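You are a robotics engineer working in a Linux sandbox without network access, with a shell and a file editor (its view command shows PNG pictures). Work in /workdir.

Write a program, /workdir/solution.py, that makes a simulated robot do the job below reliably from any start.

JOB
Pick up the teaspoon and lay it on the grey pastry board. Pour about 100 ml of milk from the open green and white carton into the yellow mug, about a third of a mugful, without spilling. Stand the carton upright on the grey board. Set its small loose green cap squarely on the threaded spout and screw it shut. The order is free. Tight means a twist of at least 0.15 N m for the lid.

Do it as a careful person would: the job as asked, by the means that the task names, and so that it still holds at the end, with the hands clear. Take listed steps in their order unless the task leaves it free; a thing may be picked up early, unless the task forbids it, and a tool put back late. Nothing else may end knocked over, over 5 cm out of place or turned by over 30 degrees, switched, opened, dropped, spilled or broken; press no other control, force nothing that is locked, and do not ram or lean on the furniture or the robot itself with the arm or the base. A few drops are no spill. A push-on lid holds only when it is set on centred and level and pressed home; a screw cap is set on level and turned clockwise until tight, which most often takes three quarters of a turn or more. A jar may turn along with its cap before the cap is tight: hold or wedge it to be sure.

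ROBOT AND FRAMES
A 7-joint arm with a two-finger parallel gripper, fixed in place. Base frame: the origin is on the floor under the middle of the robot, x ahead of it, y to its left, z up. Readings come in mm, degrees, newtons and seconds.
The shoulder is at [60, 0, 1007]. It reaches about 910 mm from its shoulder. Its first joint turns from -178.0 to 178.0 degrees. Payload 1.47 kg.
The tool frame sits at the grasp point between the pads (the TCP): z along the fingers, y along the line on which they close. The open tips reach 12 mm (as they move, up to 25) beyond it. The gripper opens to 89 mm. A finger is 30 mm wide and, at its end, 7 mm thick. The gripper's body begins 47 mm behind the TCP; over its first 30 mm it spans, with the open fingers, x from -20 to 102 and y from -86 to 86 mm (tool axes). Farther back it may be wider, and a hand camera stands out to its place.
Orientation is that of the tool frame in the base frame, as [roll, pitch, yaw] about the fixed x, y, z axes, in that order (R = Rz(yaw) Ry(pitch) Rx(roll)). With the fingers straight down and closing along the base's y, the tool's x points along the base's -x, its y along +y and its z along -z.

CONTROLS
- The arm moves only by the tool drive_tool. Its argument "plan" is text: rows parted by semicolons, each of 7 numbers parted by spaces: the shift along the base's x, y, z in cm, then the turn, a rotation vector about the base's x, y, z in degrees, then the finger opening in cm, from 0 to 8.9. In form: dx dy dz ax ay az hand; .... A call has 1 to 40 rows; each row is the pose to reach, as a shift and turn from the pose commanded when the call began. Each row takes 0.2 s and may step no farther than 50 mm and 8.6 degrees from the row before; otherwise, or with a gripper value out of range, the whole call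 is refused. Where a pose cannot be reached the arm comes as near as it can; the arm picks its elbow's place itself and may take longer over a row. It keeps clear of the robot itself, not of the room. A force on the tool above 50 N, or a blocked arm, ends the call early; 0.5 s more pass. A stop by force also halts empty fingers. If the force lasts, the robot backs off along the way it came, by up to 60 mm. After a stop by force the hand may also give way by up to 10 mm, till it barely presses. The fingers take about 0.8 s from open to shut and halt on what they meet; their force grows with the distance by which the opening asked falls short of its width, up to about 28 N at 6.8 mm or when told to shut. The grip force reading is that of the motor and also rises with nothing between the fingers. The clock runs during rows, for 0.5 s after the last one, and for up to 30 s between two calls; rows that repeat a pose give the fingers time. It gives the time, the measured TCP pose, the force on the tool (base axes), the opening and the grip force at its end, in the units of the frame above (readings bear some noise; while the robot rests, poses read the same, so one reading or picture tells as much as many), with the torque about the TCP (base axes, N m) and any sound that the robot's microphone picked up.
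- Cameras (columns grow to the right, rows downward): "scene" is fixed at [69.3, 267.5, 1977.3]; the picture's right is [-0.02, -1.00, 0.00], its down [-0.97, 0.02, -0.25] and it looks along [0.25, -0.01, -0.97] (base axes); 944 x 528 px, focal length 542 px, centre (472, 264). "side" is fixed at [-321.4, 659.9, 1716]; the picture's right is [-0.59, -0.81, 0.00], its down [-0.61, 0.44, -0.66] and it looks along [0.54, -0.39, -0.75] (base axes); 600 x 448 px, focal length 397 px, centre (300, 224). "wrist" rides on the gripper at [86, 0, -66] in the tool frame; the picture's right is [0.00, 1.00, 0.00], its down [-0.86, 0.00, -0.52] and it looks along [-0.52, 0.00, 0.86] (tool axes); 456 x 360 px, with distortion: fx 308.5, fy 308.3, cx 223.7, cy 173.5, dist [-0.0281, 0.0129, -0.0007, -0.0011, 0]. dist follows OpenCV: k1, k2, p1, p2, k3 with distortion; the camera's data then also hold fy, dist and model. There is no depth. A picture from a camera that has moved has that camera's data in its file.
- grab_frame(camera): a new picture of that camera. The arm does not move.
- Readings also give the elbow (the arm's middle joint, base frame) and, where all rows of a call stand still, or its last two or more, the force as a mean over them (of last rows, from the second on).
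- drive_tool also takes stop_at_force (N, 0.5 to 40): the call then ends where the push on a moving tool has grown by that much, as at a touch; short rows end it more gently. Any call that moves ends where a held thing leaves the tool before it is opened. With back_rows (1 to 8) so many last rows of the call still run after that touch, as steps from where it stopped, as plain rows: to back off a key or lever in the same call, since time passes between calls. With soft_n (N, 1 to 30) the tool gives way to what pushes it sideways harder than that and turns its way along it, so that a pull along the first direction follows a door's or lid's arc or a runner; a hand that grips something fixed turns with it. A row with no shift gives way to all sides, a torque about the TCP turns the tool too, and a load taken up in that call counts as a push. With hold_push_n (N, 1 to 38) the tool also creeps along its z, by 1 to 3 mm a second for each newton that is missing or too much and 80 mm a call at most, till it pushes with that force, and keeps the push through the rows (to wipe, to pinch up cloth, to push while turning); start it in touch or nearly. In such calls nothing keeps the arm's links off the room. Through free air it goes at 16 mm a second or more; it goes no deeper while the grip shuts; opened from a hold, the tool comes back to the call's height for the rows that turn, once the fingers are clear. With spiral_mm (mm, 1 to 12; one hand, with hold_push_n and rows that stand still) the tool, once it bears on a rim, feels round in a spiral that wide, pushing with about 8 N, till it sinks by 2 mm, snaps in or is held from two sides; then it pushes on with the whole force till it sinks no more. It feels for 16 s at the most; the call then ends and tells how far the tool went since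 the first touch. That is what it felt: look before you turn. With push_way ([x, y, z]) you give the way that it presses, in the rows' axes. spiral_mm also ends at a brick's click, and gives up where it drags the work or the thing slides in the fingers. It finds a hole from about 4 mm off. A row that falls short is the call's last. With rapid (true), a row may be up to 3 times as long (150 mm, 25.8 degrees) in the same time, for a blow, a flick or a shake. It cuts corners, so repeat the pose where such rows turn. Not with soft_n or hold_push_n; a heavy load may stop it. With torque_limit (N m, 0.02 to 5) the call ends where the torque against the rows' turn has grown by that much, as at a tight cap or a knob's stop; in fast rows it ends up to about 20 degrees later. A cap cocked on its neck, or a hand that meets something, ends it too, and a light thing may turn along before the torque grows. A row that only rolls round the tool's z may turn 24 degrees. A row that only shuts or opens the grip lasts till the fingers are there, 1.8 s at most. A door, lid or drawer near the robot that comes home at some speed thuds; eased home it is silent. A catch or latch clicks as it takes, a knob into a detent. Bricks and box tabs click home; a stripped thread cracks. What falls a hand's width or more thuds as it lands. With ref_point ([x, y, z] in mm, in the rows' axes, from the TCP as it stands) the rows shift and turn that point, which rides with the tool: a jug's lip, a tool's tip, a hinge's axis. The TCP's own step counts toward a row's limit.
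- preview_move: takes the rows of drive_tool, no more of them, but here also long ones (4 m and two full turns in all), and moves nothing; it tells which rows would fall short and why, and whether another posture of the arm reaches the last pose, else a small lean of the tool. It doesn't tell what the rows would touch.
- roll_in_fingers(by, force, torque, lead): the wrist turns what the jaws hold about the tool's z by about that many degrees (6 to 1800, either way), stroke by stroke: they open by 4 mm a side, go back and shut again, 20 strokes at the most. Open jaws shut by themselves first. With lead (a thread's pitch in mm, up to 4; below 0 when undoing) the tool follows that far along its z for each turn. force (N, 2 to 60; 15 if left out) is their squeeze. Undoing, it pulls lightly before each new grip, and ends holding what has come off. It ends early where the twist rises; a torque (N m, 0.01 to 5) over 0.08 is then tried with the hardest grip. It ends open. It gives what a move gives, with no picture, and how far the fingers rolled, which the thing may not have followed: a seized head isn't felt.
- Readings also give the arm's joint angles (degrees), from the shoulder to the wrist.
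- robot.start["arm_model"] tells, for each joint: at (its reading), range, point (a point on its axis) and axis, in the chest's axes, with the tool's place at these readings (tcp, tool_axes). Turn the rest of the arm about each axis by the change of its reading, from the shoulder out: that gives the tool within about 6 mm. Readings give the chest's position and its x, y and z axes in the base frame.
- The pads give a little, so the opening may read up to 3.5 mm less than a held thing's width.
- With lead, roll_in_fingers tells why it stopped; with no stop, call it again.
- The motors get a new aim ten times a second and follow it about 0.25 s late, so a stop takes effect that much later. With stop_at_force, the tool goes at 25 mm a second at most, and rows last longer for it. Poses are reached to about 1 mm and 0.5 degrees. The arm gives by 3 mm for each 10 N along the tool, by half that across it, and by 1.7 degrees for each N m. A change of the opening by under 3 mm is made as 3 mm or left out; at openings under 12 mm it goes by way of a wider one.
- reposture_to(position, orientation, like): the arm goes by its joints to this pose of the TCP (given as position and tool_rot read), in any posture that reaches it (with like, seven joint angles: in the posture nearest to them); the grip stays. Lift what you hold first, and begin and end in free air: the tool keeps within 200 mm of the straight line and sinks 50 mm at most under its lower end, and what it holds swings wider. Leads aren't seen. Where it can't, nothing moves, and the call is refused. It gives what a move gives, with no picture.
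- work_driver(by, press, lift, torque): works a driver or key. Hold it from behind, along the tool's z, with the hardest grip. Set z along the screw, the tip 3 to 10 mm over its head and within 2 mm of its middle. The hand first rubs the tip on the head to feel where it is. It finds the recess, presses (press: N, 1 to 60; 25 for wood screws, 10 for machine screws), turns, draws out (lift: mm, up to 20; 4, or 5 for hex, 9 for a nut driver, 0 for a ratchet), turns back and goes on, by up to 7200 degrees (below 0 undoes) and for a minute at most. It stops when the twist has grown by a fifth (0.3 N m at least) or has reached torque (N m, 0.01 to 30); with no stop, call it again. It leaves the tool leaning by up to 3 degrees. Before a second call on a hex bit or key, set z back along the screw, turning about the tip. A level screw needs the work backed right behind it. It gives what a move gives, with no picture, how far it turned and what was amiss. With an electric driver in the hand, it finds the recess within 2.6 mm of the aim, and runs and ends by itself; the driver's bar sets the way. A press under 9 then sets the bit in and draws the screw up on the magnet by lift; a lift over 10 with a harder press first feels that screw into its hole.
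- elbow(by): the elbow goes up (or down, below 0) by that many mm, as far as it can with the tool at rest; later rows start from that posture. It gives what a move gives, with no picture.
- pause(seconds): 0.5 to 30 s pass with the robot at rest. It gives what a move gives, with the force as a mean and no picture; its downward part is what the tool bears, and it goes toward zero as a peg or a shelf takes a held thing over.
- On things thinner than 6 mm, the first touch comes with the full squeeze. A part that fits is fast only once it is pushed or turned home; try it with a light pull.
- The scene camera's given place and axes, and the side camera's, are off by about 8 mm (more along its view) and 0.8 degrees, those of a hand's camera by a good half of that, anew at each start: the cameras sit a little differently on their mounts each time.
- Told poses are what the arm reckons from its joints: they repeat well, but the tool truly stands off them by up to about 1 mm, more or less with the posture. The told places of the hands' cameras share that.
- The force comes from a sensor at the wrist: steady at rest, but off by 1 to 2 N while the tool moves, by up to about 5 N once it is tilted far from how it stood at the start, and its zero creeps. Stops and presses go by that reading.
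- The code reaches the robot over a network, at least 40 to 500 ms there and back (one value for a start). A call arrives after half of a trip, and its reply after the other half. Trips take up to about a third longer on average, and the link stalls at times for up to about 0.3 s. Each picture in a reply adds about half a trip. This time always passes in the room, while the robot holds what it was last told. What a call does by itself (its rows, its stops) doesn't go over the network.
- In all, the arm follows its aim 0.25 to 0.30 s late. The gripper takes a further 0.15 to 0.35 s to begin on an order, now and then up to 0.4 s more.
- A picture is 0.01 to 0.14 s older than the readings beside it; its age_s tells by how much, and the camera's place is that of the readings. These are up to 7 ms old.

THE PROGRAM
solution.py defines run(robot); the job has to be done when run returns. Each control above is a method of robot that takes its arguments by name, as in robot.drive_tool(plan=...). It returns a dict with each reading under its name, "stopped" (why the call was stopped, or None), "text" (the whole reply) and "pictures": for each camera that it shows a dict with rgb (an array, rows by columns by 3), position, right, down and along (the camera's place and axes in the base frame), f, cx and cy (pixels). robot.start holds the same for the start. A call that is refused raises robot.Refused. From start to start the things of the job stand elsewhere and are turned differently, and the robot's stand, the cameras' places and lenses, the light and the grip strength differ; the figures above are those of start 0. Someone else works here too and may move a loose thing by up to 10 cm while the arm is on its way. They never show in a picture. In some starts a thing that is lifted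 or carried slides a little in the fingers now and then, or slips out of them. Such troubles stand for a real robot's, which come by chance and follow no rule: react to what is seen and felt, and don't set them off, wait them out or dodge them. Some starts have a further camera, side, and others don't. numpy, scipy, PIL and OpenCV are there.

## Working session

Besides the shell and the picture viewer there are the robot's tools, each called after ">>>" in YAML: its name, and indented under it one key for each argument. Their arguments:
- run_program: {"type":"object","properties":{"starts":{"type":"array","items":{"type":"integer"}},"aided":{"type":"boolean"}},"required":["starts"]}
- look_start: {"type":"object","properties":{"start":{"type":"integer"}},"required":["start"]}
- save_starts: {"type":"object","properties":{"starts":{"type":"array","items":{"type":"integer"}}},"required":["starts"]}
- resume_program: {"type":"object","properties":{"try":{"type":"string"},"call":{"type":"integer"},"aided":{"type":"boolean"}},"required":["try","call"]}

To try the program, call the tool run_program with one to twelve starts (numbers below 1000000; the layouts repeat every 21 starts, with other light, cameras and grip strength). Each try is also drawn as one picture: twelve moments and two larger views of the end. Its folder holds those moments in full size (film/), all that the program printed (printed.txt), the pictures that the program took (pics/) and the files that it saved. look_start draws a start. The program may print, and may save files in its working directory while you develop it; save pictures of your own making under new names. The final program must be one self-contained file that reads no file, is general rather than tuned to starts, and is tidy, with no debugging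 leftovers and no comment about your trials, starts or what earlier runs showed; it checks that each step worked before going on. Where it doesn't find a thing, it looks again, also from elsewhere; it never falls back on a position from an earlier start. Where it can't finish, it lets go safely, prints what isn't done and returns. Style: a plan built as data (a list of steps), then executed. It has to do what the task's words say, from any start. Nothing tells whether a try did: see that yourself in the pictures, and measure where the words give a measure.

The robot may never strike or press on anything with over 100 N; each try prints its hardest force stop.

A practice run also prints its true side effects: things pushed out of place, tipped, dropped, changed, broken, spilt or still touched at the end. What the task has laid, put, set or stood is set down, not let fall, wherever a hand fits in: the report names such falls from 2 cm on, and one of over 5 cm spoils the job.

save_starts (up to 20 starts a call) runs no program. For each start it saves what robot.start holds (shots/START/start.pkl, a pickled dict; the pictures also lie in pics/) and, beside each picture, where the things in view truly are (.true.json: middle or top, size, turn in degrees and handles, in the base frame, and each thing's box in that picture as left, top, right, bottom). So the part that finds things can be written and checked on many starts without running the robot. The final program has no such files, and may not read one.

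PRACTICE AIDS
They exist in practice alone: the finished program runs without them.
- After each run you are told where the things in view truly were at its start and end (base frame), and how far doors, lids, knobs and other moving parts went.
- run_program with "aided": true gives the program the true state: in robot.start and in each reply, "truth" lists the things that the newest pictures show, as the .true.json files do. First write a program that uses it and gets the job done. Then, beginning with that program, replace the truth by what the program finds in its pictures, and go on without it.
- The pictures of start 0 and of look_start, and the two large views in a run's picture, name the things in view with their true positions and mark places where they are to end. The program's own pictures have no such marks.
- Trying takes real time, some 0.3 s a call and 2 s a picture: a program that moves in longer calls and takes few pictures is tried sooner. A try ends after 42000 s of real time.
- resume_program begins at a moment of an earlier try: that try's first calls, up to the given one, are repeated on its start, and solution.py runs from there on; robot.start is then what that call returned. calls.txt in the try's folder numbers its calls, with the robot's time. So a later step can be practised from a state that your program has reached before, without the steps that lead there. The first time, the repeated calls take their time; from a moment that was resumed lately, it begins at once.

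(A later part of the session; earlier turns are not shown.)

```bash
cd /workdir && cat src/a_head.py src/b_view.py
```

```text
"""Lay the teaspoon on the board, pour 100 ml of milk, stand the carton on the board and cap it.

Lengths are in mm, angles in degrees and forces in newtons, all in the robot's base frame.
"""
import warnings

import cv2
import numpy as np
from scipy.optimize import least_squares, minimize
from scipy.spatial.transform import Rotation

# The furniture and the things.
WORKTOP = 845.0
BOARD_LENGTH, BOARD_WIDTH, BOARD_THICKNESS = 500.0, 250.0, 7.0
BOARD_TOP = WORKTOP + BOARD_THICKNESS
CARTON_HALF, CARTON_ROOF, CARTON_HEIGHT = 34.5, 220.0, 233.0
FLANGE_RADIUS, FLANGE_HEIGHT, SPOUT_RADIUS = 16.0, 222.0, 10.0
MUG_RADIUS, MUG_BORE, MUG_RIM, MUG_FLOOR = 39.0, 34.5, WORKTOP + 84.0, WORKTOP + 5.5
CAP_RADIUS, CAP_HEIGHT, CAP_SINK = 13.5, 11.0, 4.0
SPOON_HALF = 70.0

# Along and across the board, from its middle: the worktop's corners, and the bread box and the bottles
# behind the board as rounded boxes (middle, half sizes, rounding, top).
WORKTOP_CORNERS = (-305.0, -130.0), (530.0, 390.0)
FIXTURES = [((130, 250), (150, 80), 30, WORKTOP + 162), ((130, 130), (60, 20), 0, WORKTOP + 162),
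            ((-170, 290), (70, 70), 35, WORKTOP + 290)]
WAY_PAST_BREAD_BOX = (360.0, 90.0), (290.0, 45.0)

# The hand.
WRIST_LENGTH, WRIST_OFFSET, ARM_SPAN = 247.0, 76.0, 620.0
CAMERA_PLACE, CAMERA_SIGHT = np.array([86.0, 0.0, -66.0]), np.array([-0.5165, 0.0, 0.8563])
CAMERA_LEAN = 31.0              # leaning so far, the hand's camera looks straight down
HAND_BALLS = np.array([(0, y, z, 20) for y in (-25, 25) for z in (0, -30)]  # x, y, z, radius in the tool's axes
                      + [(x, y, -70, 25) for x, y in ((0, -60), (0, 0), (0, 60), (45, 0), (80, -20), (80, 20))]
                      + [(0, 0, z, 60) for z in (-130, -190, -250)], float)
TIP_REACH = 24.5                # the nearly shut fingertips beyond the tool's point
OPEN, SHUT, EMPTY_WIDTH = 89.0, 0.0, 1.5
CARTON_OPENING = 61.0           # squeezes enough to hold the carton, and does not crush it
SPOON_OPENING, CAP_OPENING = 24.0, 45.0
TOP_GRIP_HEIGHT = 197.0         # over the carton's foot
CARRYING_LIFT = 70.0            # low, yet the moving fingers would clear a carton that slipped from them
SIDE_GRIP_HEIGHT, SIDE_GRIP_SHORT = 105.0, 7.0
CLEAR_HEIGHT = WORKTOP + 305.0  # the fingers pass over the standing carton
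SWING_HEIGHT = WORKTOP + 385.0  # they pass over everything, even on a move by the joints

# The job. Places are along and across the board, from its middle.
CARTON_PLACE, SPOON_PLACE = (150.0, -15.0), (-70.0, 10.0)
SIDE_GRIP_TURN = 20.0           # from the board's long direction
MILK_WANTED, MILK_LEAST = 98.0, 87.0
ML_PER_NEWTON, EMPTY_CARTON_WEIGHT = 99.0, 0.3
ML_PER_DEGREE = 30.7            # what each degree of tilt lets out in the end
FLOW_GAIN = 0.172               # ml/s for each cubed degree by which the carton is tipped past its level
CAP_TORQUE, CAP_PRESS = 0.2, 25.0

UP = np.array([0.0, 0.0, 1.0])


class Failed(Exception):
    """A step could not be done."""


# ---------------------------------------------------------------- geometry

def unit(vector):
    return np.asarray(vector, float) / np.linalg.norm(vector)


def heading(azimuth):
    """Level unit vectors for one azimuth or for an array of them."""
    angle = np.radians(azimuth)
    return np.stack([np.cos(angle), np.sin(angle), np.zeros_like(angle)], -1)


def azimuth_of(vector):
    return np.degrees(np.arctan2(vector[1], vector[0]))


def nearest_angle(angle, near, period):
    """The angle, changed by whole periods, that lies nearest to another."""
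    return near + (angle - near + period / 2) % period - period / 2


def at_height(point, z):
    return np.array([point[0], point[1], z], float)


def level_distance(a, b):
    return np.hypot(a[0] - b[0], a[1] - b[1])


def turn(axis, degrees):
    return Rotation.from_rotvec(unit(axis) * np.radians(degrees)).as_matrix()


def hand_axes(azimuth, lean=0.0):
    """Tool axes with the camera toward the azimuth, the fingers leaning that way from straight down."""
    return np.c_[heading(azimuth), heading(azimuth - 90), -UP] @ turn([0, 1, 0], lean)


# ---------------------------------------------------------------- pictures

def ramp(value, low, high):
    return np.clip((value - low) / (high - low), 0, 1)


class View:
    """A picture with its camera. The correction is a shift and a turn in the camera's own axes."""

    def __init__(self, picture, correction=np.zeros(6)):
        left, _, right = np.linalg.svd(np.c_[picture["right"], picture["down"], picture["along"]])
        told = left @ right
        self.axes = told @ Rotation.from_rotvec(np.radians(correction[3:])).as_matrix()
        self.place = np.array(picture["position"]) + told @ correction[:3]
        self.matrix = np.array([[picture["f"], 0, picture["cx"]],
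                                [0, picture.get("fy", picture["f"]), picture["cy"]], [0, 0, 1.0]])
        self.distortion = np.array(picture.get("dist", np.zeros(5)), float)
        self.pixels = picture["rgb"]

    def colour(self):
        return cv2.GaussianBlur(self.pixels.astype(np.float32), (0, 0), 0.6)

    def shade(self):
        return np.log(self.colour().mean(2) + 12)

    def green(self):
        r, g, b = cv2.split(self.colour())
        return ramp((g - np.maximum(r, b)) / (g + 15), 0.1, 0.3)

    def white(self):
        return self.colour().min(2) / 120

    def colourless(self):
        r, g, b = cv2.split(self.colour())
        return ((r + b) / 2 - g) / 35

    def yellow(self):
        r, _, b = cv2.split(self.colour())
        return ramp(r - b, 15, 150)

    def project(self, points):
        local = (np.asarray(points, float) - self.place) @ self.axes
        x, y = np.moveaxis(np.clip(local[..., :2] / np.maximum(local[..., 2:], 1e-3), -2, 2), -1, 0)
        k1, k2, p1, p2, k3 = self.distortion
        r2 = x * x + y * y
        gain = 1 + r2 * (k1 + r2 * (k2 + r2 * k3))
        bent = np.stack([x * gain + 2 * p1 * x * y + p2 * (r2 + 2 * x * x),
                         y * gain + p1 * (r2 + 2 * y * y) + 2 * p2 * x * y], -1)
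        return bent * np.diag(self.matrix)[:2] + self.matrix[:2, 2]

    def on_plane(self, pixels, point, normal=UP):
        """Where the rays through these pixels meet a plane."""
        ideal = cv2.undistortPoints(np.asarray(pixels, float).reshape(-1, 1, 2), self.matrix, self.distortion)
        rays = np.c_[ideal.reshape(-1, 2), np.ones(len(ideal))] @ self.axes.T
        return self.place + rays * ((point - self.place) @ normal / (rays @ normal))[:, None]

    def sample(self, image, points):
        """The image's values at a two-dimensional array of points, and which of them are in the picture."""
        u, v = np.moveaxis(self.project(points).astype(np.float32), -1, 0)
        seen = (u > 1) & (u < image.shape[1] - 2) & (v > 1) & (v < image.shape[0] - 2)
        return cv2.remap(image, u, v, cv2.INTER_LINEAR, borderMode=cv2.BORDER_REPLICATE), seen


def grid(centre, half, step, azimuth=0.0):
    """A level square of points; columns run along the azimuth."""
    ticks = np.arange(-round(half / step), round(half / step) + 1) * step
    return centre + ticks[None, :, None] * heading(azimuth) + ticks[:, None, None] * heading(azimuth + 90)


def masked_mean(values, seen, mask):
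    """The mean under a sliding mask, and the share of the mask that is in the picture."""
    kernel = (mask / mask.sum()).astype(np.float32)
    share, total = (cv2.filter2D(image.astype(np.float32), -1, kernel, borderType=cv2.BORDER_CONSTANT)
                    for image in (seen, values * seen))
    return total / np.maximum(share, 1e-3), share


def peak(scores, points):
    index = np.unravel_index(np.argmax(scores), scores.shape)
    return float(scores[index]), points[index]


def best_ring(view, image, centre, half, filled, empty):
    """Score and place of the spot where the image is high in one ring and low in another."""
    step = 1.5
    reach = max(filled[1], empty[1])
    points = grid(centre, half + reach, step)
    values, seen = view.sample(image, points)
    radius = np.linalg.norm(grid(np.zeros(3), reach, step), axis=2)
    high, high_share = masked_mean(values, seen, (radius >= filled[0]) & (radius <= filled[1]))
    low, low_share = masked_mean(values, seen, (radius >= empty[0]) & (radius <= empty[1]))
    usable = (high_share > 0.6) & (low_share > 0.6) & (np.linalg.norm(points - centre, axis=2) <= half)
    return peak((high - low) * usable, points)


def edge_offsets(view, image, starts, outward, reach):
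    """How far along each line the image falls most steeply, and whether that edge is a clear one."""
    offsets = np.arange(-reach, reach + 0.01, 0.125)
    values, seen = view.sample(image, starts[:, None] + outward[:, None] * offsets[None, :, None])
    smooth = cv2.GaussianBlur(values, (25, 1), 4)
    fall = smooth[:, :-8] - smooth[:, 8:]
    return offsets[4:-4][fall.argmax(1)], (fall.max(1) > 0.15) & seen.all(1)


def fit_outline(view, image, centre, rings, azimuths=np.arange(0, 360, 4.0)):
    """Place a round thing, given as (radius, height over the centre) rings, so that the image falls
    along its outline. Returns its centre and the share of the outline that fits. Only a whole
    outline may come out a little larger or smaller than given."""
    outward = heading(azimuths)
    growth = float(np.ptp(azimuths) > 270)
    margin = share = 0.0
    for reach in (5.0, 2.5):
        edges = np.array([centre + height * UP + radius * outward for radius, height in rings])
        edges = view.place + (edges - view.place) * (centre[2] - view.place[2]) / (edges[..., 2:] - view.place[2])
        outline = edges[np.sum(edges * outward, 2).argmax(0), np.arange(len(outward))]
        offsets, clear = edge_offsets(view, image, outline + margin * outward, outward, reach)
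        if clear.sum() < 10:
            return centre, 0.0
        fit = least_squares(lambda x: (offsets - outward[:, :2] @ x[:2] - growth * x[2])[clear], np.zeros(3),
                            loss="cauchy", f_scale=reach / 8)
        centre, margin = centre + np.r_[fit.x[:2], 0], margin + growth * fit.x[2]
        share = np.sum(np.abs(fit.fun) < 1.0) / len(outward)
    DEBUG.append((offsets,clear)); DEBUG.append(margin)
    return centre, share * (abs(margin) < 2.5)
DEBUG=[]


# ---------------------------------------------------------------- the hand camera's true mount

def worktop_matches(views, centre, reach):
    """Rows (view, other view, pixel, other pixel) for speckles of the worktop that two views share."""
    half, size = 260, 16
    points = grid(centre, half, 1.0)
    maps = []
    for view in views:
        shade, seen = view.sample(view.shade(), points)
        detail = cv2.GaussianBlur(shade, (0, 0), 0.8) - cv2.GaussianBlur(shade, (0, 0), 6)
        maps.append((detail * seen, cv2.erode(seen.astype(np.uint8), np.ones((2 * size + 1,) * 2))))
    wide = size + reach
    spots = [(y, x) for y in range(wide, 2 * half - wide, 24) for x in range(wide, 2 * half - wide, 24)]
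    rows = []
    for i, (first, first_seen) in enumerate(maps):
        for j, (second, second_seen) in enumerate(maps[:i]):
            for y, x in spots:
                patch = first[y - size:y + size + 1, x - size:x + size + 1]
                if not (first_seen[y, x] and second_seen[y, x]) or patch.std() < 0.04:
                    continue
                shift = distinct_match(second[y - wide:y + wide + 1, x - wide:x + wide + 1], patch)
                if shift is not None:
                    rows.append((i, j, *views[i].project(points[y, x]),
                                 *views[j].project(points[y, x] + np.r_[shift, 0])))
    return np.array(rows).reshape(-1, 6)


def distinct_match(window, patch):
    """The patch's shift from the middle of the window, if it matches at one place only."""
    scores = cv2.matchTemplate(window, patch, cv2.TM_CCOEFF_NORMED)
    _, top, _, (x, y) = cv2.minMaxLoc(scores)
    last = len(scores) - 1
    others = scores.copy()
    others[max(y - 4, 0):y + 5, max(x - 4, 0):x + 5] = 0
    if top < 0.7 or others.max() > 0.7 * top or not (0 < x < last and 0 < y < last):
        return None
    fine = [0.5 * (a - b) / (a - 2 * top + b)
            for a, b in ((scores[y, x - 1], scores[y, x + 1]), (scores[y - 1, x], scores[y + 1, x]))]
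    return np.array([x, y]) + fine - last / 2


def calibrate_hand_camera(pictures, centre):
    """The correction of the camera's mount that makes all pictures agree on the worktop's pattern."""
    correction = np.zeros(6)
    for reach in (26, 8):
        rows = worktop_matches([View(picture, correction) for picture in pictures], centre, reach)
        if len(rows) < 30:
            return None

        def mismatch(trial):
            gaps = np.zeros((len(rows), 3))
            for index, picture in enumerate(pictures):
                view = View(picture, trial)
                for side, sign in ((0, 1), (1, -1)):
                    own = rows[:, side] == index
                    if own.any():
                        gaps[own] += sign * view.on_plane(rows[own, 2 + 2 * side:4 + 2 * side], centre)
            return np.r_[gaps[:, :2].ravel(), trial[:3] / 8, trial[3:]]

        for loss, scale in (("soft_l1", 5.0), ("cauchy", 0.7)):
            fit = least_squares(mismatch, correction, loss=loss, f_scale=scale)
            correction = fit.x
    DEBUG.append((len(rows),np.median(np.abs(fit.fun))))
    return correction if np.median(np.abs(fit.fun)) < 0.8 else None
```

```bash
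cd /workdir && cat src/c_find.py src/d_arm.py
```

```text
# ---------------------------------------------------------------- finding the things

def find_board(view, centre, half, azimuths):
    """Score, middle and long direction of the smooth grey board within its border of dark worktop."""
    step = 5.0
    shade = view.shade()
    r, g, b = cv2.split(np.log(cv2.GaussianBlur(view.colour(), (0, 0), 2) + 10))
    grain = cv2.GaussianBlur(np.abs(shade - cv2.GaussianBlur(shade, (0, 0), 3)), (0, 0), 2.5)
    broad = cv2.GaussianBlur(shade, (0, 0), 2.5)
    neutral = (1 - ramp(np.abs(g - (r + b) / 2), 0.09, 0.15)) * (1 - ramp(np.abs(r - b), 0.45, 0.65))
    smooth = neutral * (1 - ramp(grain, 0.03, 0.06)) * ramp(broad, 3.9, 4.2) * (1 - ramp(broad, 5.3, 5.45))
    speckled = neutral * ramp(grain, 0.04, 0.07) * (1 - ramp(broad, 4.6, 4.9))
    points = grid(at_height(centre, BOARD_TOP), half + 320, step)
    inner, seen = view.sample(smooth, points)
    outer, _ = view.sample(speckled, points)
    offsets = grid(np.zeros(3), 320, step)
    near = np.linalg.norm(points[..., :2] - centre[:2], axis=2) <= half
    best = (-1.0, None, None)
    for azimuth in azimuths:
        beyond = np.maximum(np.abs(offsets @ heading(azimuth)) - BOARD_LENGTH / 2,
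                            np.abs(offsets @ heading(azimuth + 90)) - BOARD_WIDTH / 2)
        inside, share = masked_mean(inner - outer, seen, beyond < -5)
        border, _ = masked_mean(outer - inner, seen, (beyond > 0) & (beyond < 25))
        score, place = peak((inside + border) * np.minimum(share / 0.8, 1) * near, points)
        if score > best[0]:
            best = (score, place, azimuth)
    return best


def find_carton(view, centre, half, floor):
    """The foot's middle and a side's direction, from the green roof and the white flange on it."""
    green = view.green()
    score, middle = best_ring(view, green, at_height(centre, floor + FLANGE_HEIGHT), half, (19, 30), (0, 13))
    if score < 0.7:
        return None
    middle, share = fit_outline(view, 1 - green, middle,
                                [(FLANGE_RADIUS, 0), (SPOUT_RADIUS, CARTON_HEIGHT - FLANGE_HEIGHT)])
    if share < 0.5:
        return None
    azimuths = np.arange(0, 360, 0.5)
    along = np.linspace(-27, 27, 28)[None, :, None] * heading(azimuths + 90)[:, None]
    roof = at_height(middle, floor + CARTON_ROOF) + along
    contrast = sum(sign * view.sample(green, roof + (CARTON_HALF - sign * gap) * heading(azimuths)[:, None])[0]
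                   for sign in (1, -1) for gap in (1.5, 3.0, 5.0))
    sides = cv2.GaussianBlur(np.tile(contrast.mean(1), 2)[None], (0, 0), 3)[0, 90:810].reshape(4, -1).sum(0)
    DEBUG.append((score,share))
    return at_height(middle, floor), azimuths[90 + sides.argmax()]


def find_capped_carton(view, centre, half, floor):
    """The foot's middle, from the thin ring of the flange that shows round the cap."""
    green = view.green()
    score, middle = best_ring(view, green, at_height(centre, floor + FLANGE_HEIGHT), half, (19, 31), (38, 48))
    if score < 0.6:
        return None
    middle, share = fit_outline(view, 1 - green, middle, [(FLANGE_RADIUS, 0)])
    DEBUG.append((score,share))
    return at_height(middle, floor) if share > 0.3 else None


def printed_side(views, foot, azimuth):
    """Of the carton's two side directions, the one whose faces have no green ear folded onto them."""
    ears = [0.0, 0.0]
    for view in views:
        for quarter in range(4):
            normal = heading(azimuth + 90 * quarter)
            middle = foot + CARTON_HALF * normal + (CARTON_ROOF - 16) * UP
            slant = unit(view.place - middle) @ normal
            patch = middle + np.linspace(-6, 6, 5)[:, None, None] * UP \
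                + np.linspace(-6, 6, 5)[None, :, None] * np.cross(UP, normal)
            green, seen = view.sample(view.green(), patch)
            if slant > 0.15 and seen.all():
                ears[quarter % 2] += slant ** 2 * (green.mean() - 0.5)
    return azimuth + 90 * (ears[0] > ears[1])


def spot_mug(view, centre, half):
    """Roughly the middle of the mug's rim, seen from above."""
    score, middle = best_ring(view, view.yellow(), at_height(centre, MUG_RIM), half, (35, 39), (42, 48))
    DEBUG.append(score)
    return middle if score > 0.42 else None


def find_mug(view, centre, half):
    """The middle of the mug's rim, seen from above."""
    middle = spot_mug(view, centre, half)
    if middle is None:
        return None
    middle, share = fit_outline(view, view.yellow(), middle, [(MUG_RADIUS, 0), (MUG_RADIUS - 1, MUG_FLOOR - MUG_RIM)])
    DEBUG.append(("mug",share))
    return middle if share > 0.45 else None


def find_cap(view, centre, half, floor):
    """The middle of the loose cap's foot."""
    green = view.green()
    score, middle = best_ring(view, green, at_height(centre, floor + CAP_HEIGHT - 3), half, (0, 12), (17, 25))
    if score < 0.65:
        return None
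    middle, share = fit_outline(view, green, middle, [(CAP_RADIUS, 2), (CAP_RADIUS, 3 - CAP_HEIGHT)])
    DEBUG.append((score,share))
    return at_height(middle, floor) if share > 0.5 else None


def cap_offset(view, foot):
    """How far the held cap seems to be from the spout's axis, taking it to rest on the spout's rim,
    and whether that is how a cap looks that has sunk over the spout."""
    toward = azimuth_of(view.place - foot)
    for image in (view.colourless(), view.white()):
        flange, flange_share = fit_outline(view, image, foot + FLANGE_HEIGHT * UP, [(FLANGE_RADIUS, -0.7)],
                                           toward + np.arange(-70, 71, 2.0))
        axis = at_height(flange, foot[2] + CARTON_HEIGHT)
        cap, cap_share = fit_outline(view, -image, axis, [(CAP_RADIUS, 0)], toward + np.arange(-50, 51, 2.0))
        DEBUG.append(('capoff', flange_share, cap_share, (cap - axis) @ heading(toward), (cap - axis) @ heading(toward - 90)))
        if min(flange_share, cap_share) > 0.5:
            sunk = axis + (view.place - axis) * CAP_SINK / (view.place[2] - axis[2] + CAP_SINK)
            return cap - axis, level_distance(cap, sunk) < 1.5
    return None, False


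def find_spoon(view, centre, half, z, allowed=lambda points: True, least=0.72):
    """Middle and bowl direction of the spoon: a long bar, not yellow, unlike what lies on both sides."""
    step = 2
    colour, shade = cv2.cvtColor(view.colour() / 255, cv2.COLOR_RGB2Lab) * np.float32([0.5, 1, 1]), view.shade()
    grain = np.clip(300 * np.abs(shade - cv2.GaussianBlur(shade, (0, 0), 4)), 7, 20)
    layers = np.dstack([colour, cv2.medianBlur(grain.astype(np.uint8), 61).astype(np.float32)])
    best = (0.0, None, None)
    for azimuth in np.arange(0, 180, 2.0):
        points = grid(at_height(centre, z), half + SPOON_HALF + 20, step, azimuth)
        values, seen = view.sample(layers, points)
        values = cv2.blur(values, (7, 1))
        steel = seen * (1 - ramp(values[..., 2], 38, 50))
        handle, bowl = (cv2.blur(ridge(values[..., :3], gap // step, values[..., 3]) * steel, (5, width))
                        for gap, width in ((10, 3), (20, 7)))
        near = (np.linalg.norm(points[..., :2] - centre[:2], axis=2) <= half) & allowed(points)
        for sign in (1, -1):
            parts = [np.roll(handle, -sign * along // step, 1) for along in range(-60, 25, 14)]
            parts += [np.roll(bowl, -sign * along // step, 1) for along in (42, 56)]
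            whole = np.exp(np.mean(np.log(np.array(parts) + 0.02), 0))
            score, place = peak((whole - 0.1 * np.roll(handle, sign * 82 // step, 1)) * near, points)
            if score > best[0]:
                best = (score, place, azimuth + 90 - 90 * sign)
    DEBUG.append(('spoon', best[0]))
    return straightened(view, colour, *best[1:]) if best[0] > least else None


def straightened(view, colour, middle, azimuth):
    """The spoon's line, drawn through those parts of its handle and bowl that stand out most."""
    points = grid(middle, 62, 1, azimuth)[37:-37]
    ends = []
    for columns, width in ((slice(0, 35), 9), (slice(100, 125), 25)):
        values = view.sample(colour, points[:, columns])[0]
        unlike = np.minimum(np.linalg.norm(values - np.median(values[np.r_[:7, -7:0]], (0, 1)), axis=2), 25)
        ends.append(points[16 + cv2.blur(unlike, (1, width)).mean(1)[16:-16].argmax(), columns].mean(0))
    return ends[0] + 45 * unit(ends[1] - ends[0]), azimuth_of(ends[1] - ends[0])


def ridge(colours, gap, enough):
    """From 0 to 1, how far each colour differs from those so many rows above and below it;
    a little less where those two differ from each other."""
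    above, below = (np.roll(colours, shift, 0) for shift in (gap, -gap))
    up, down, across = (np.linalg.norm(a - b, axis=2) / enough
                        for a, b in ((colours, above), (colours, below), (above, below)))
    return np.minimum(np.minimum(up, down), 1) * (1 - 0.2 * ramp(across, 0.5, 2.5))


def milk_volume(view, mug):
    """Millilitres in the mug, from the height at which its wall begins, seen from straight above."""
    step, gap = 0.25, 12
    heights = np.arange(MUG_FLOOR - 15, MUG_RIM - 12, step)
    wall = at_height(mug, 0) + heights[:, None, None] * UP + MUG_BORE * heading(np.arange(0, 360, 2.0))
    blue = cv2.GaussianBlur(view.sample(np.log(view.colour()[..., 2] + 12), wall)[0], (0, 0), 2)
    rise = np.clip(blue[2 * gap:] - blue[:-2 * gap], -0.5, 1).mean(1)
    DEBUG.append(('level', rise.max(), heights[gap + rise.argmax()]))
    if rise.max() < 0.12:
        return None
    return max(np.pi * MUG_BORE ** 2 * (heights[gap + rise.argmax()] - MUG_FLOOR) / 1000, 0.0)


def mug_shift(before, after, mug):
    """How far the mug moved between two pictures of a fixed camera; None where it is hidden."""
    step, reach = 2.0, 130
    middle = at_height(mug, MUG_RIM - 25)
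    patch, seen = before.sample(before.yellow(), grid(middle, 60, step))
    if not seen.all() or patch.std() < 0.15:
        return None
    window, _ = after.sample(after.yellow(), grid(middle, 60 + reach, step))
    misfit, _, spot, _ = cv2.minMaxLoc(cv2.matchTemplate(window, patch, cv2.TM_SQDIFF) / np.sum(patch ** 2))
    DEBUG.append(('mugshift', misfit, np.linalg.norm(np.array(spot) * step - reach)))
    return np.linalg.norm(np.array(spot) * step - reach) if misfit < 0.4 else None


def new_yellow(earlier, latest, mug):
    """The area round the mug, in mm2, that is yellow in a fixed camera's latest picture and in no earlier one."""
    step = 2.0
    points = grid(at_height(mug, MUG_RIM - 25), 130, step)
    old = np.max([view.sample(view.yellow(), points)[0] for view in earlier], 0)
    new = latest.sample(latest.yellow(), points)[0]
    DEBUG.append(('newyellow', 4.0 * np.sum(new > 1.5 * cv2.dilate(old, np.ones((5, 5))) + 0.2)))
    return step ** 2 * np.sum(new > 1.5 * cv2.dilate(old, np.ones((5, 5))) + 0.2)


class Print:
    """The print on the held carton's near face, by which the hand camera sees the carton slide."""

    def __init__(self, view, position, axes):
        x, y = np.meshgrid(np.arange(22, 80, 0.5), np.arange(-22, 22.1, 0.5))
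        self.face = np.dstack([x, y, np.full_like(x, SIDE_GRIP_SHORT - CARTON_HALF)])
        self.last = np.zeros(4)
        self.pattern, self.seen = self.ink(view, view.shade(), position, axes, self.last)

    def ink(self, view, shade, position, axes, slide):
        points = self.face @ turn([0, 1, 0], slide[3]).T + slide[:3]
        values, seen = view.sample(shade, position + points @ axes.T)
        return cv2.GaussianBlur(values, (0, 0), 1.6) - cv2.GaussianBlur(values, (0, 0), 8), seen

    def slide(self, view, position, axes):
        """The carton's shift in the tool's axes and its turn about the closing line; None if it is not found."""
        shade = view.shade()

        def unlikeness(slide):
            pattern, seen = self.ink(view, shade, position, axes, slide)
            both = seen & self.seen
            a, b = pattern[both], self.pattern[both]
            return 1 - min(both.mean() / 0.5, 1) * (a @ b) / (np.linalg.norm(a) * np.linalg.norm(b) + 1e-6)

        guesses = [self.last]
        for good_enough in (0.03, 0.25):
            fits = [minimize(unlikeness, guess, method="Nelder-Mead", options={
                "initial_simplex": guess + np.vstack([np.zeros(4), np.eye(4)]), "xatol": 0.1, "fatol": 1e-3})
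                for guess in guesses]
            best = min(fits, key=lambda fit: fit.fun)
            DEBUG.append(best.fun)
            if best.fun < good_enough:
                self.last = best.x
                return best.x
            trials = [np.array([x, 0.0, z, angle])
                      for x in range(-12, 13, 3) for z in range(-12, 13, 3) for angle in range(-15, 16, 3)]
            guesses = [best.x] + sorted(trials, key=unlikeness)[:5]
        return None


# ---------------------------------------------------------------- the arm

def eased(count):
    return (1 - np.cos(np.linspace(0, np.pi, count + 1)[1:])) / 2


class Arm:
    """Moves in the base frame, each checked against the reading that it ends with."""

    def __init__(self, robot):
        self.robot = robot
        self.reading = robot.start
        self.opening = OPEN
        self.shoulder = np.add(robot.start["chest position"], robot.start["arm_model"]["point"][1])

    @property
    def position(self):
        return np.array(self.reading["position"], float)

    @property
    def axes(self):
        return Rotation.from_euler("xyz", self.reading["tool_rot"], degrees=True).as_matrix()

    @property
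    def azimuth(self):
        """The direction toward which the hand's camera stands out."""
        return azimuth_of(self.axes[:, 1]) + 90

    @property
    def roll(self):
        """The last joint's angle; it grows as the hand, pointing down, turns clockwise."""
        return self.reading["joint angles"][6]

    @property
    def width(self):
        return self.reading["gripper_width"]

    @property
    def twisted(self):
        """Whether the elbow has wandered so far sideways that it could sink, or a joint run out of range."""
        return abs(self.reading["joint angles"][2]) > 40

    def outward(self, point):
        return azimuth_of(point - self.shoulder)

    def within_reach(self, position, axes):
        wrist = position - WRIST_LENGTH * axes[:, 2] - self.shoulder
        along = wrist @ axes[:, 2]
        return np.hypot(np.linalg.norm(wrist - along * axes[:, 2]) - WRIST_OFFSET, along) <= ARM_SPAN

    def pulled_in(self, position, axes):
        """The position, brought toward the shoulder as far as the arm needs to reach it."""
        inward = -heading(self.outward(position))
        trials = [position + distance * inward for distance in range(0, 300, 5)]
        return next((trial for trial in trials if self.within_reach(trial, axes)), position)

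    def over(self, position, axes, z):
        """A place within reach over the position, at least so high."""
        return self.pulled_in(at_height(position, max(position[2], z)), axes)

    def follow(self, poses, **options):
        """Drive through the poses, one a row. Returns why the arm stopped early, or None."""
        for first in range(0, len(poses), 40):
            position, axes = self.position, self.axes
            rows = [(*(place - position) / 10, *Rotation.from_matrix(turned @ axes.T).as_rotvec(degrees=True),
                     self.opening / 10) for place, turned in poses[first:first + 40]]
            plan = "; ".join(" ".join(f"{number:.3f}" for number in row) for row in rows)
            self.reading = self.robot.drive_tool(plan=plan, **options)
            if self.reading["stopped"]:
                return self.reading["stopped"]
        return None

    def line(self, position, axes, step, spin):
        """Eased poses on a straight line; the hand turns the way round that its last joint allows."""
        start, start_axes = self.position, self.axes
        swing = nearest_angle(self.outward(position - WRIST_LENGTH * axes[:, 2])
                              - self.outward(start - WRIST_LENGTH * start_axes[:, 2]), 0, 360)
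        yaw = nearest_angle(azimuth_of(axes[:, 1]) + 90 - self.azimuth, self.roll + swing, 360)
        rest = Rotation.from_matrix((turn(UP, yaw) @ start_axes).T @ axes).as_rotvec()
        angle = abs(yaw) + np.degrees(np.linalg.norm(rest))
        count = int(np.pi / 2 * max(np.linalg.norm(position - start) / step, angle / spin)) + 1
        return [(start + share * (position - start),
                 turn(UP, share * yaw) @ start_axes @ Rotation.from_rotvec(share * rest).as_matrix())
                for share in eased(count)]

    def move(self, position, axes=None, step=45.0, spin=8.0, **options):
        axes = self.axes if axes is None else axes
        stop = self.follow(self.line(position, axes, step, spin), **options)
        turn_left = np.degrees(Rotation.from_matrix(self.axes.T @ axes).magnitude())
        if np.linalg.norm(self.position - position) > 8 or turn_left > 4:
            raise Failed(f"the hand did not get where it was sent ({stop or 'out of reach'})")

    def rise(self, z):
        if self.position[2] < z - 3:
            self.move(self.over(self.position, self.axes, z), step=35)

    def lower_to_touch(self, lowest, step, force):
        """Go straight down until something is felt. Returns whether it was."""
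        start = self.position
        heights = np.linspace(start[2], lowest, max(int((start[2] - lowest) / step), 0) + 2)[1:]
        return self.follow([(at_height(start, z), self.axes) for z in heights], stop_at_force=force) is not None

    def hold_still(self, rows, **options):
        return self.follow([(self.position, self.axes)] * rows, **options)

    def grip(self, opening):
        self.opening = opening
        self.hold_still(2)

    def twist(self, degrees, spin, press, torque):
        """Turn clockwise about the vertical under a press, and ease the press off again.
        Returns how far the hand went and whether the turn met that torque."""
        self.hold_still(5, hold_push_n=press)
        axes, azimuth, roll = self.axes, self.azimuth, self.roll
        angles = np.linspace(0, degrees, int(np.ceil(abs(degrees) / spin)) + 1)[1:]
        stop = self.follow([(self.position, turn(-UP, angle) @ axes) for angle in angles],
                           hold_push_n=press, torque_limit=torque)
        resisted = "torque" in (stop or "") or abs(self.reading["ft_torque"][2]) > 0.9 * torque
        turned = nearest_angle(azimuth - self.azimuth, self.roll - roll, 360)
        if not stop:
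            self.hold_still(8, hold_push_n=1)
        return turned, resisted

    def weigh(self, seconds=1.0):
        """The downward load on the hand; only its changes mean anything."""
        self.reading = self.robot.pause(seconds=seconds)
        return -self.reading["mean force"][2]

    def unfold(self, position, axes):
        """Go to the pose by the joints, into the plain elbow-up posture."""
        outward = self.outward(position)
        roll = nearest_angle(outward - azimuth_of(axes[:, 1]) - 90, 0, 360)
        try:
            self.reading = self.robot.reposture_to(
                position=position.tolist(), like=[outward, 0, 0, 100, 0, 75, roll],
                orientation=Rotation.from_matrix(axes).as_euler("xyz", degrees=True).tolist())
        except self.robot.Refused:
            self.move(position, axes)

    def picture(self, camera="wrist"):
        return self.robot.grab_frame(camera=camera)["pictures"][camera]
```

```bash
cd /workdir && sed -n 1,400p src/e_job.py
```

```text
# ---------------------------------------------------------------- the job

# Views of the worktop: the point looked at (along, across), the distance, the hand's turn and its lean.
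SURVEY = [((400, 20), 480, 90, 31), ((420, 190), 500, 90, 45), ((400, 0), 450, 0, 15), ((400, 30), 450, 170, 5)]
SEARCH = SURVEY + [((330, -40), 520, 90, 31), ((480, 40), 520, 60, 35), ((170, 0), 500, 90, 31),
                   ((-100, 0), 500, 90, 31)]

# Where the cap is aimed at each touch, from the spout's axis as it was last seen, along the tool's x and y.
CAP_AIMS = [(-1.5, 0)] + 3 * [(0, 0), (0, 0), (-0.5, 0), (0.5, 0), (0, 0.5), (0, -0.5)]


class Job:
    """What is known of the scene, and the steps that change it. A step that fails may be run again."""

    def __init__(self, robot):
        self.robot = robot
        self.arm = Arm(robot)
        self.correction = np.zeros(6)
        self.worktop_pictures = []
        self.board = self.along = None
        self.carton = self.mug = self.spoon = self.cap = None
        self.printed = 0.0
        self.spoon_set_down, self.spoon_retakes = False, 0
        self.carton_weights = []
        self.milk, self.has_poured = 0.0, False
        self.doubted_mug = None
        self.cap_turned = None
        self.put_back = None

    # ---- places and looking

    def place(self, along, across, z):
        return at_height(self.board + along * heading(self.along) + across * heading(self.along + 90), z)

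    def on_site(self, points):
        return (points - self.board) @ heading(self.along + np.array([0, 90])).T

    def on_board(self, point, margin=0.0):
        return (np.abs(self.on_site(point)) < np.array([BOARD_LENGTH, BOARD_WIDTH]) / 2 - margin).all()

    def floor_at(self, point):
        return BOARD_TOP if self.on_board(point) else WORKTOP

    def gaps(self, points, boxes):
        """How far each point is beside or above the nearest of these rounded boxes."""
        sites = self.on_site(points)
        return np.min([np.maximum(np.linalg.norm(np.maximum(np.abs(sites - middle) - half, 0), axis=-1) - rounding,
                                  points[..., 2] - top) for middle, half, rounding, top in boxes], 0)

    def on_open_worktop(self, points):
        sites = self.on_site(points)
        inside = ((sites > WORKTOP_CORNERS[0]) & (sites < WORKTOP_CORNERS[1])).all(-1)
        return inside & (self.gaps(points, FIXTURES) > 20)

    def clearance(self, position, axes):
        """How far the hand, in this pose, keeps from all that is known to stand on the worktop."""
        boxes = list(FIXTURES)
        if self.mug is not None:
            boxes += [(self.on_site(self.mug), 0, MUG_RADIUS, MUG_RIM),
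                      (self.on_site(self.mug) + (55, 0), (15, 0), 8, MUG_RIM)]
        if self.carton:
            boxes += [(self.on_site(self.carton[0]), 0, 1.42 * CARTON_HALF, BOARD_TOP + CARTON_HEIGHT)]
        return np.min(self.gaps(position + HAND_BALLS[:, :3] @ axes.T, boxes) - HAND_BALLS[:, 3])

    def freest_axes(self, position, azimuths):
        """The hand straight down, in the first of these directions that leaves it room enough."""
        axes = max(map(hand_axes, azimuths), key=lambda axes: min(self.clearance(position, axes), 25))
        if self.clearance(position, axes) < 0:
            raise Failed("there is no room for the hand")
        return axes

    def view(self):
        return View(self.arm.picture(), self.correction)

    def camera_pose(self, target, distance, azimuth, lean):
        axes = hand_axes(azimuth, lean)
        return self.arm.pulled_in(target - axes @ (distance * CAMERA_SIGHT + CAMERA_PLACE), axes), axes

    def travel(self, position, axes, step=45.0):
        """Go to a pose; a long or narrow way leads over everything that stands on the worktop."""
        arm = self.arm
        if (level_distance(position, arm.position) > 90
                or min(self.clearance(*pose) for pose in arm.line(position, axes, 20, 10)) < 10):
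            arm.rise(CLEAR_HEIGHT)
            if arm.twisted:
                arm.follow(arm.line(arm.over(arm.position, arm.axes, SWING_HEIGHT), arm.axes, 35, 8))
                arm.unfold(arm.over(position, axes, SWING_HEIGHT), axes)
            if position[2] < CLEAR_HEIGHT:
                arm.move(arm.over(position, axes, CLEAR_HEIGHT), axes, step)
        arm.move(position, axes, step)

    def look(self, target, distance, azimuth=None, lean=CAMERA_LEAN, keep=False):
        """Aim the empty hand's camera at the target, from as near as there is room.
        Kept pictures serve to calibrate it."""
        azimuth = self.arm.outward(target) if azimuth is None else azimuth
        poses = [self.camera_pose(target, distance + more, azimuth, lean) for more in range(0, 400, 30)]
        self.arm.opening = OPEN
        self.travel(*next((pose for pose in poses if self.clearance(*pose) > 25), poses[-1]))
        picture = self.arm.picture()
        if keep:
            self.worktop_pictures.append(picture)
        return View(picture, self.correction)

    def search(self, name, finder):
        """Look from one place after another until the finder, given a view and its aim, has a result."""
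        for spot, distance, hand_turn, lean in SEARCH:
            target = self.place(*spot, WORKTOP)
            found = finder(self.look(target, distance, self.along + hand_turn, lean), target)
            if found is not None:
                return found
        raise Failed(f"the {name} is nowhere in sight")

    def calibrate(self):
        correction = calibrate_hand_camera(self.worktop_pictures[-8:], self.place(370, 50, WORKTOP))
        if correction is None:
            raise Failed("the hand camera's pictures of the worktop do not agree")
        self.correction = correction

    def let_go(self):
        """Set down whatever is held and lift the hand clear."""
        if self.put_back:
            self.put_back()
            self.put_back = None
        self.arm.rise(CLEAR_HEIGHT)

    def set_down(self, expected, step, force):
        """Lower the held thing until it stands. A touch felt too high up has to come a second time."""
        touched = np.inf
        for _ in range(4):
            if not self.arm.lower_to_touch(expected - 16, step, force):
                return
            height = self.arm.position[2]
            if height < expected + 6 or height > touched - 4:
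                return
            touched = height

    # ---- the board and the first survey

    def overviews(self):
        yield from (View(self.robot.start["pictures"][name]) for name in self.fixed_cameras())
        for azimuth in (0, 40, 80, -40, -80):
            target = at_height(self.arm.shoulder + 450 * heading(azimuth), WORKTOP)
            self.arm.unfold(*self.camera_pose(target, 560, azimuth, CAMERA_LEAN))
            yield self.view()

    def fixed_cameras(self):
        return [name for name in ("scene", "side") if name in self.robot.start["pictures"]]

    def fixed_views(self):
        return {name: View(self.arm.picture(name)) for name in self.fixed_cameras()}

    def locate_board(self):
        self.arm.rise(WORKTOP + 435)
        for view in self.overviews():
            score, middle, along = find_board(view, self.arm.shoulder + 250 * heading(0), 600, range(0, 180, 5))
            if score < 0.6:
                continue
            along = nearest_angle(along, self.arm.outward(middle) - 90, 180)
            self.arm.unfold(*self.camera_pose(middle + 40 * heading(along), 520, along + 90, CAMERA_LEAN))
            picture = self.arm.picture()
            score, middle, along = find_board(View(picture), middle, 100, along + np.arange(-10, 11))
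            if score > 1.1:
                self.board, self.along, self.worktop_pictures = middle, along, [picture]
                return
        raise Failed("the board is nowhere in sight")

    def survey(self):
        del self.worktop_pictures[1:]
        for spot, distance, hand_turn, lean in SURVEY:
            self.look(self.place(*spot, WORKTOP), distance, self.along + hand_turn, lean, keep=True)
        self.calibrate()
        views = [View(picture, self.correction) for picture in self.worktop_pictures]
        _, self.board, self.along = find_board(views[0], self.board, 30, self.along + np.arange(-4, 5))
        middle = self.place(400, 50, WORKTOP)
        for view in views[1:]:
            self.carton = self.carton or find_carton(view, middle, 280, WORKTOP)
            self.mug = find_mug(view, middle, 280) if self.mug is None else self.mug
            self.cap = find_cap(view, middle, 280, WORKTOP) if self.cap is None else self.cap
        if self.carton:
            self.printed = printed_side(views, *self.carton)

    # ---- the carton, from above

    def hover_over_carton(self):
        """Hold the open hand over the carton, squared to it, and see that it is there."""
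        self.arm.opening = OPEN
        for _ in range(5):
            self.carton = self.carton or self.search(
                "carton", lambda view, target: find_carton(view, target, 300, WORKTOP))
            foot, side = self.carton
            azimuth = nearest_angle(side, self.arm.outward(foot), 90)
            hover = at_height(foot, CLEAR_HEIGHT)
            lean = next((angle for angle in (30, 40, 50)
                         if self.arm.within_reach(hover + 10 * UP, hand_axes(azimuth, angle))), 60)
            self.travel(hover, hand_axes(azimuth, lean))
            self.carton = find_carton(self.view(), foot, 130, self.floor_at(foot))
            if self.carton and level_distance(self.carton[0], foot) < 10:
                return self.carton[0], nearest_angle(self.carton[1], azimuth, 90), lean
        raise Failed("the carton cannot be made out from above")

    def carton_is_placed(self):
        foot, side = self.carton
        return (level_distance(foot, self.place(*CARTON_PLACE, 0)) < 35
                and abs(nearest_angle(side - self.along - SIDE_GRIP_TURN, 0, 90)) < 15)

    def stand_carton(self):
        """Take the carton by its top and stand it on the board, a printed face toward the later side grip."""
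        arm = self.arm
        foot, azimuth, lean = self.hover_over_carton()
        if self.carton_is_placed():
            return
        axes = hand_axes(azimuth, lean)
        arm.move(at_height(foot, CLEAR_HEIGHT), axes)
        self.put_back = lambda: self.release_carton_top(None)
        arm.move(foot + TOP_GRIP_HEIGHT * UP, step=12, stop_at_force=6)
        empty = arm.weigh()
        self.put_back = lambda: self.release_carton_top(self.floor_at(arm.position))
        arm.grip(CARTON_OPENING)
        arm.move(arm.position + CARRYING_LIFT * UP, step=15)
        weight = arm.weigh() - empty
        if weight < 1.5:
            self.put_back = lambda: self.release_carton_top(None)
            raise Failed("the carton did not come up")
        self.carton_weights.append(weight)

        *way, goal = self.carrying_way(foot)
        faces_print = abs(nearest_angle(self.printed - azimuth, 0, 180)) < 45
        goal_azimuth = self.along + SIDE_GRIP_TURN + (0 if faces_print else 90)
        try:
            for place in way:
                arm.move(place + TOP_GRIP_HEIGHT * UP, step=25)
            arm.move(goal + TOP_GRIP_HEIGHT * UP, hand_axes(goal_azimuth, lean), step=25, spin=6)
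        finally:
            self.carton = at_height(arm.position, self.floor_at(arm.position)), arm.azimuth
            self.printed += arm.azimuth - azimuth
        self.let_go()
        self.hover_over_carton()
        if not self.carton_is_placed():
            raise Failed("the carton does not stand where it should")

    def carrying_way(self, foot):
        """The places that the carton's foot passes: straight on, or over the mug and round the bread box."""
        goal = self.place(*CARTON_PLACE, WORKTOP + CARRYING_LIFT)
        if self.mug is not None:
            boxes = FIXTURES + [(self.on_site(self.mug), 0, SPOON_HALF, MUG_RIM + 100)]
            if self.gaps(np.linspace(at_height(foot, goal[2]), goal, 20), boxes).min() > 1.5 * CARTON_HALF:
                return [goal]
        high = MUG_RIM + 32
        return [at_height(foot, high), *(self.place(*spot, high) for spot in WAY_PAST_BREAD_BOX), goal]

    def release_carton_top(self, floor):
        if floor is not None and self.arm.width > CARTON_OPENING + 1.5:
            standing = floor + TOP_GRIP_HEIGHT
            self.arm.move(at_height(self.arm.position, min(self.arm.position[2], standing + 40)), step=25)
            self.set_down(standing, 4, 3)
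        self.arm.grip(OPEN)

    # ---- the spoon

    def look_into_mug(self):
        """Measure the mug from straight above, and return that view."""
        for _ in range(4):
            if self.mug is None:
                self.mug = self.search("mug", lambda view, target: find_mug(view, target, 300))
            expected = self.mug
            view = self.look(expected, 190, keep=True)
            self.mug = find_mug(view, expected, 130)
            if self.mug is not None and level_distance(self.mug, expected) < 15:
                return view
            self.worktop_pictures.pop()
        raise Failed("the mug cannot be made out from above")

    def sight_spoon(self, near, half):
        """The spoon that lies flat near this point, seen from straight above."""
        z = self.floor_at(near) + 5
        return find_spoon(self.look(at_height(near, z), 230), near, half, z, self.on_open_worktop)

    def spoon_is_laid(self):
        middle, direction = self.spoon
        return middle[2] < MUG_RIM and all(
            self.on_board(middle + end * heading(direction)) for end in (-SPOON_HALF, SPOON_HALF))

    def stray_spoon(self, view, target):
        found = find_spoon(view, target, 220, WORKTOP + 5, self.on_open_worktop, least=0.62)
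        return found and self.sight_spoon(found[0], 25)

    def lay_spoon(self):
        arm = self.arm
        self.spoon = find_spoon(self.look_into_mug(), self.mug, 50, MUG_RIM + 7)
        on_mug = self.spoon is not None
        if not on_mug:
            self.spoon = self.sight_spoon(self.place(*SPOON_PLACE, 0), 80) or self.search("spoon", self.stray_spoon)
            self.spoon_retakes += 1
            if self.spoon_is_laid() and (self.spoon_set_down or self.spoon_retakes > 4):
                return
        self.spoon_set_down = False
        middle, direction = self.spoon
        azimuth = nearest_angle(direction, self.along + 150, 180)
        arm.opening = SPOON_OPENING
        if on_mug:
            shift = np.clip((self.mug - middle) @ heading(direction), -20, 20)
            grasp = at_height(middle + shift * heading(direction), MUG_RIM + TIP_REACH - 2.5)
            self.travel(grasp + 70 * UP, hand_axes(azimuth))
            seen = spot_mug(self.view(), self.mug, 40)
            if seen is None or level_distance(seen, self.mug) > 6:
                raise Failed("the mug is no longer where it was")
        else:
            grasp = at_height(middle, self.floor_at(middle) + TIP_REACH + 1)
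            self.travel(grasp + 70 * UP, self.freest_axes(grasp, (azimuth, azimuth + 180)))
        arm.move(grasp + 25 * UP)
        arm.move(grasp, step=6, stop_at_force=3)
        self.put_back = lambda: self.release_small(grasp[2], SPOON_OPENING)
        arm.grip(SHUT)
        self.lift_small("spoon", EMPTY_WIDTH, 14, SPOON_OPENING)

        laid = self.place(*SPOON_PLACE, BOARD_TOP + TIP_REACH)
        self.put_back = lambda: self.release_small(laid[2], SPOON_OPENING, laid)
        self.travel(laid + 30 * UP, hand_axes(self.along + 180), step=35)
        self.spoon_set_down = arm.width > EMPTY_WIDTH
        self.let_go()
        self.check_spoon(laid, 60)

    def check_spoon(self, near, half):
        found = self.sight_spoon(near, half)
        self.spoon = found or self.spoon
        if not (found and self.spoon_set_down and self.spoon_is_laid()):
            raise Failed("the spoon has not been laid on the board")

    def lift_small(self, name, least, most, opening):
        """Lift the spoon or the cap a little, if the fingers' opening shows that they hold it."""
        for lift in (0, 45):
            if lift:
                self.arm.follow(self.arm.line(self.arm.position + lift * UP, self.arm.axes, 12, 8))
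            if not least < self.arm.width < most:
                if self.arm.width < least:
                    self.put_back = lambda: self.arm.grip(opening)
                raise Failed(f"the {name} is not in the fingers")

    def release_small(self, height, opening, place=None):
        if self.arm.width > EMPTY_WIDTH:
            if place is not None:
                self.travel(at_height(place, height + 25), self.arm.axes, step=35)
            self.set_down(height, 2.5, 2.5)
        self.arm.grip(opening)

    # ---- the milk

    def pour_milk(self):
        views = self.fixed_views()
        if not self.has_poured and find_spoon(self.look_into_mug(), self.mug, 30, MUG_RIM + 7):
            self.lay_spoon()
        if self.measure_milk() >= MILK_LEAST:
            return
        self.stand_carton()
        Pour(self, views).run(MILK_WANTED - self.milk)
        self.let_go()
        if self.measure_milk() < MILK_LEAST:
            raise Failed("there is too little milk in the mug")

    def measure_milk(self):
        """Find the mug exactly and read its level, which corrects what the flow has told."""
        self.look_into_mug()
        if not self.has_poured:
            self.calibrate()
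        view = View(self.worktop_pictures[-1], self.correction)
        self.mug = find_mug(view, self.mug, 15)
        if self.mug is None:
            raise Failed("the mug cannot be made out from above")
        if self.has_poured:
            level = milk_volume(view, self.mug)
            DEBUG.append(('milk', self.milk, level or -1))
            if level is not None and abs(level - self.milk) < 50:
                self.milk = level
            print(f"milk in the mug: about {self.milk:.0f} ml")
        return self.milk

    # ---- the cap

    def centre_from_both_sides(self, point, z, roll, finder):
        """The mean of two sightings half a turn apart, which is free of the camera's errors.
        The hand ends over the point with its last joint at the given angle."""
        sightings = []
        for wanted in (roll - 180 * np.sign(roll), roll):
            self.arm.move(at_height(point, z), hand_axes(self.arm.azimuth + self.arm.roll - wanted))
            found = finder(self.view())
            if found is None or level_distance(found, point) > 12:
                return None
            sightings.append(found)
        return np.mean(sightings, 0) if level_distance(*sightings) < 6 else None

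    def pick_up_cap(self):
        arm = self.arm
        if self.cap is None:
            self.cap = self.search("cap", lambda view, target: find_cap(view, target, 260, WORKTOP))
        expected, self.cap = self.cap, None
        floor = self.floor_at(expected)
        cap = find_cap(self.look(at_height(expected, floor), 260), expected, 130, floor)
        if cap is None or not self.on_open_worktop(cap):
            raise Failed("the cap is no longer where it was")
```

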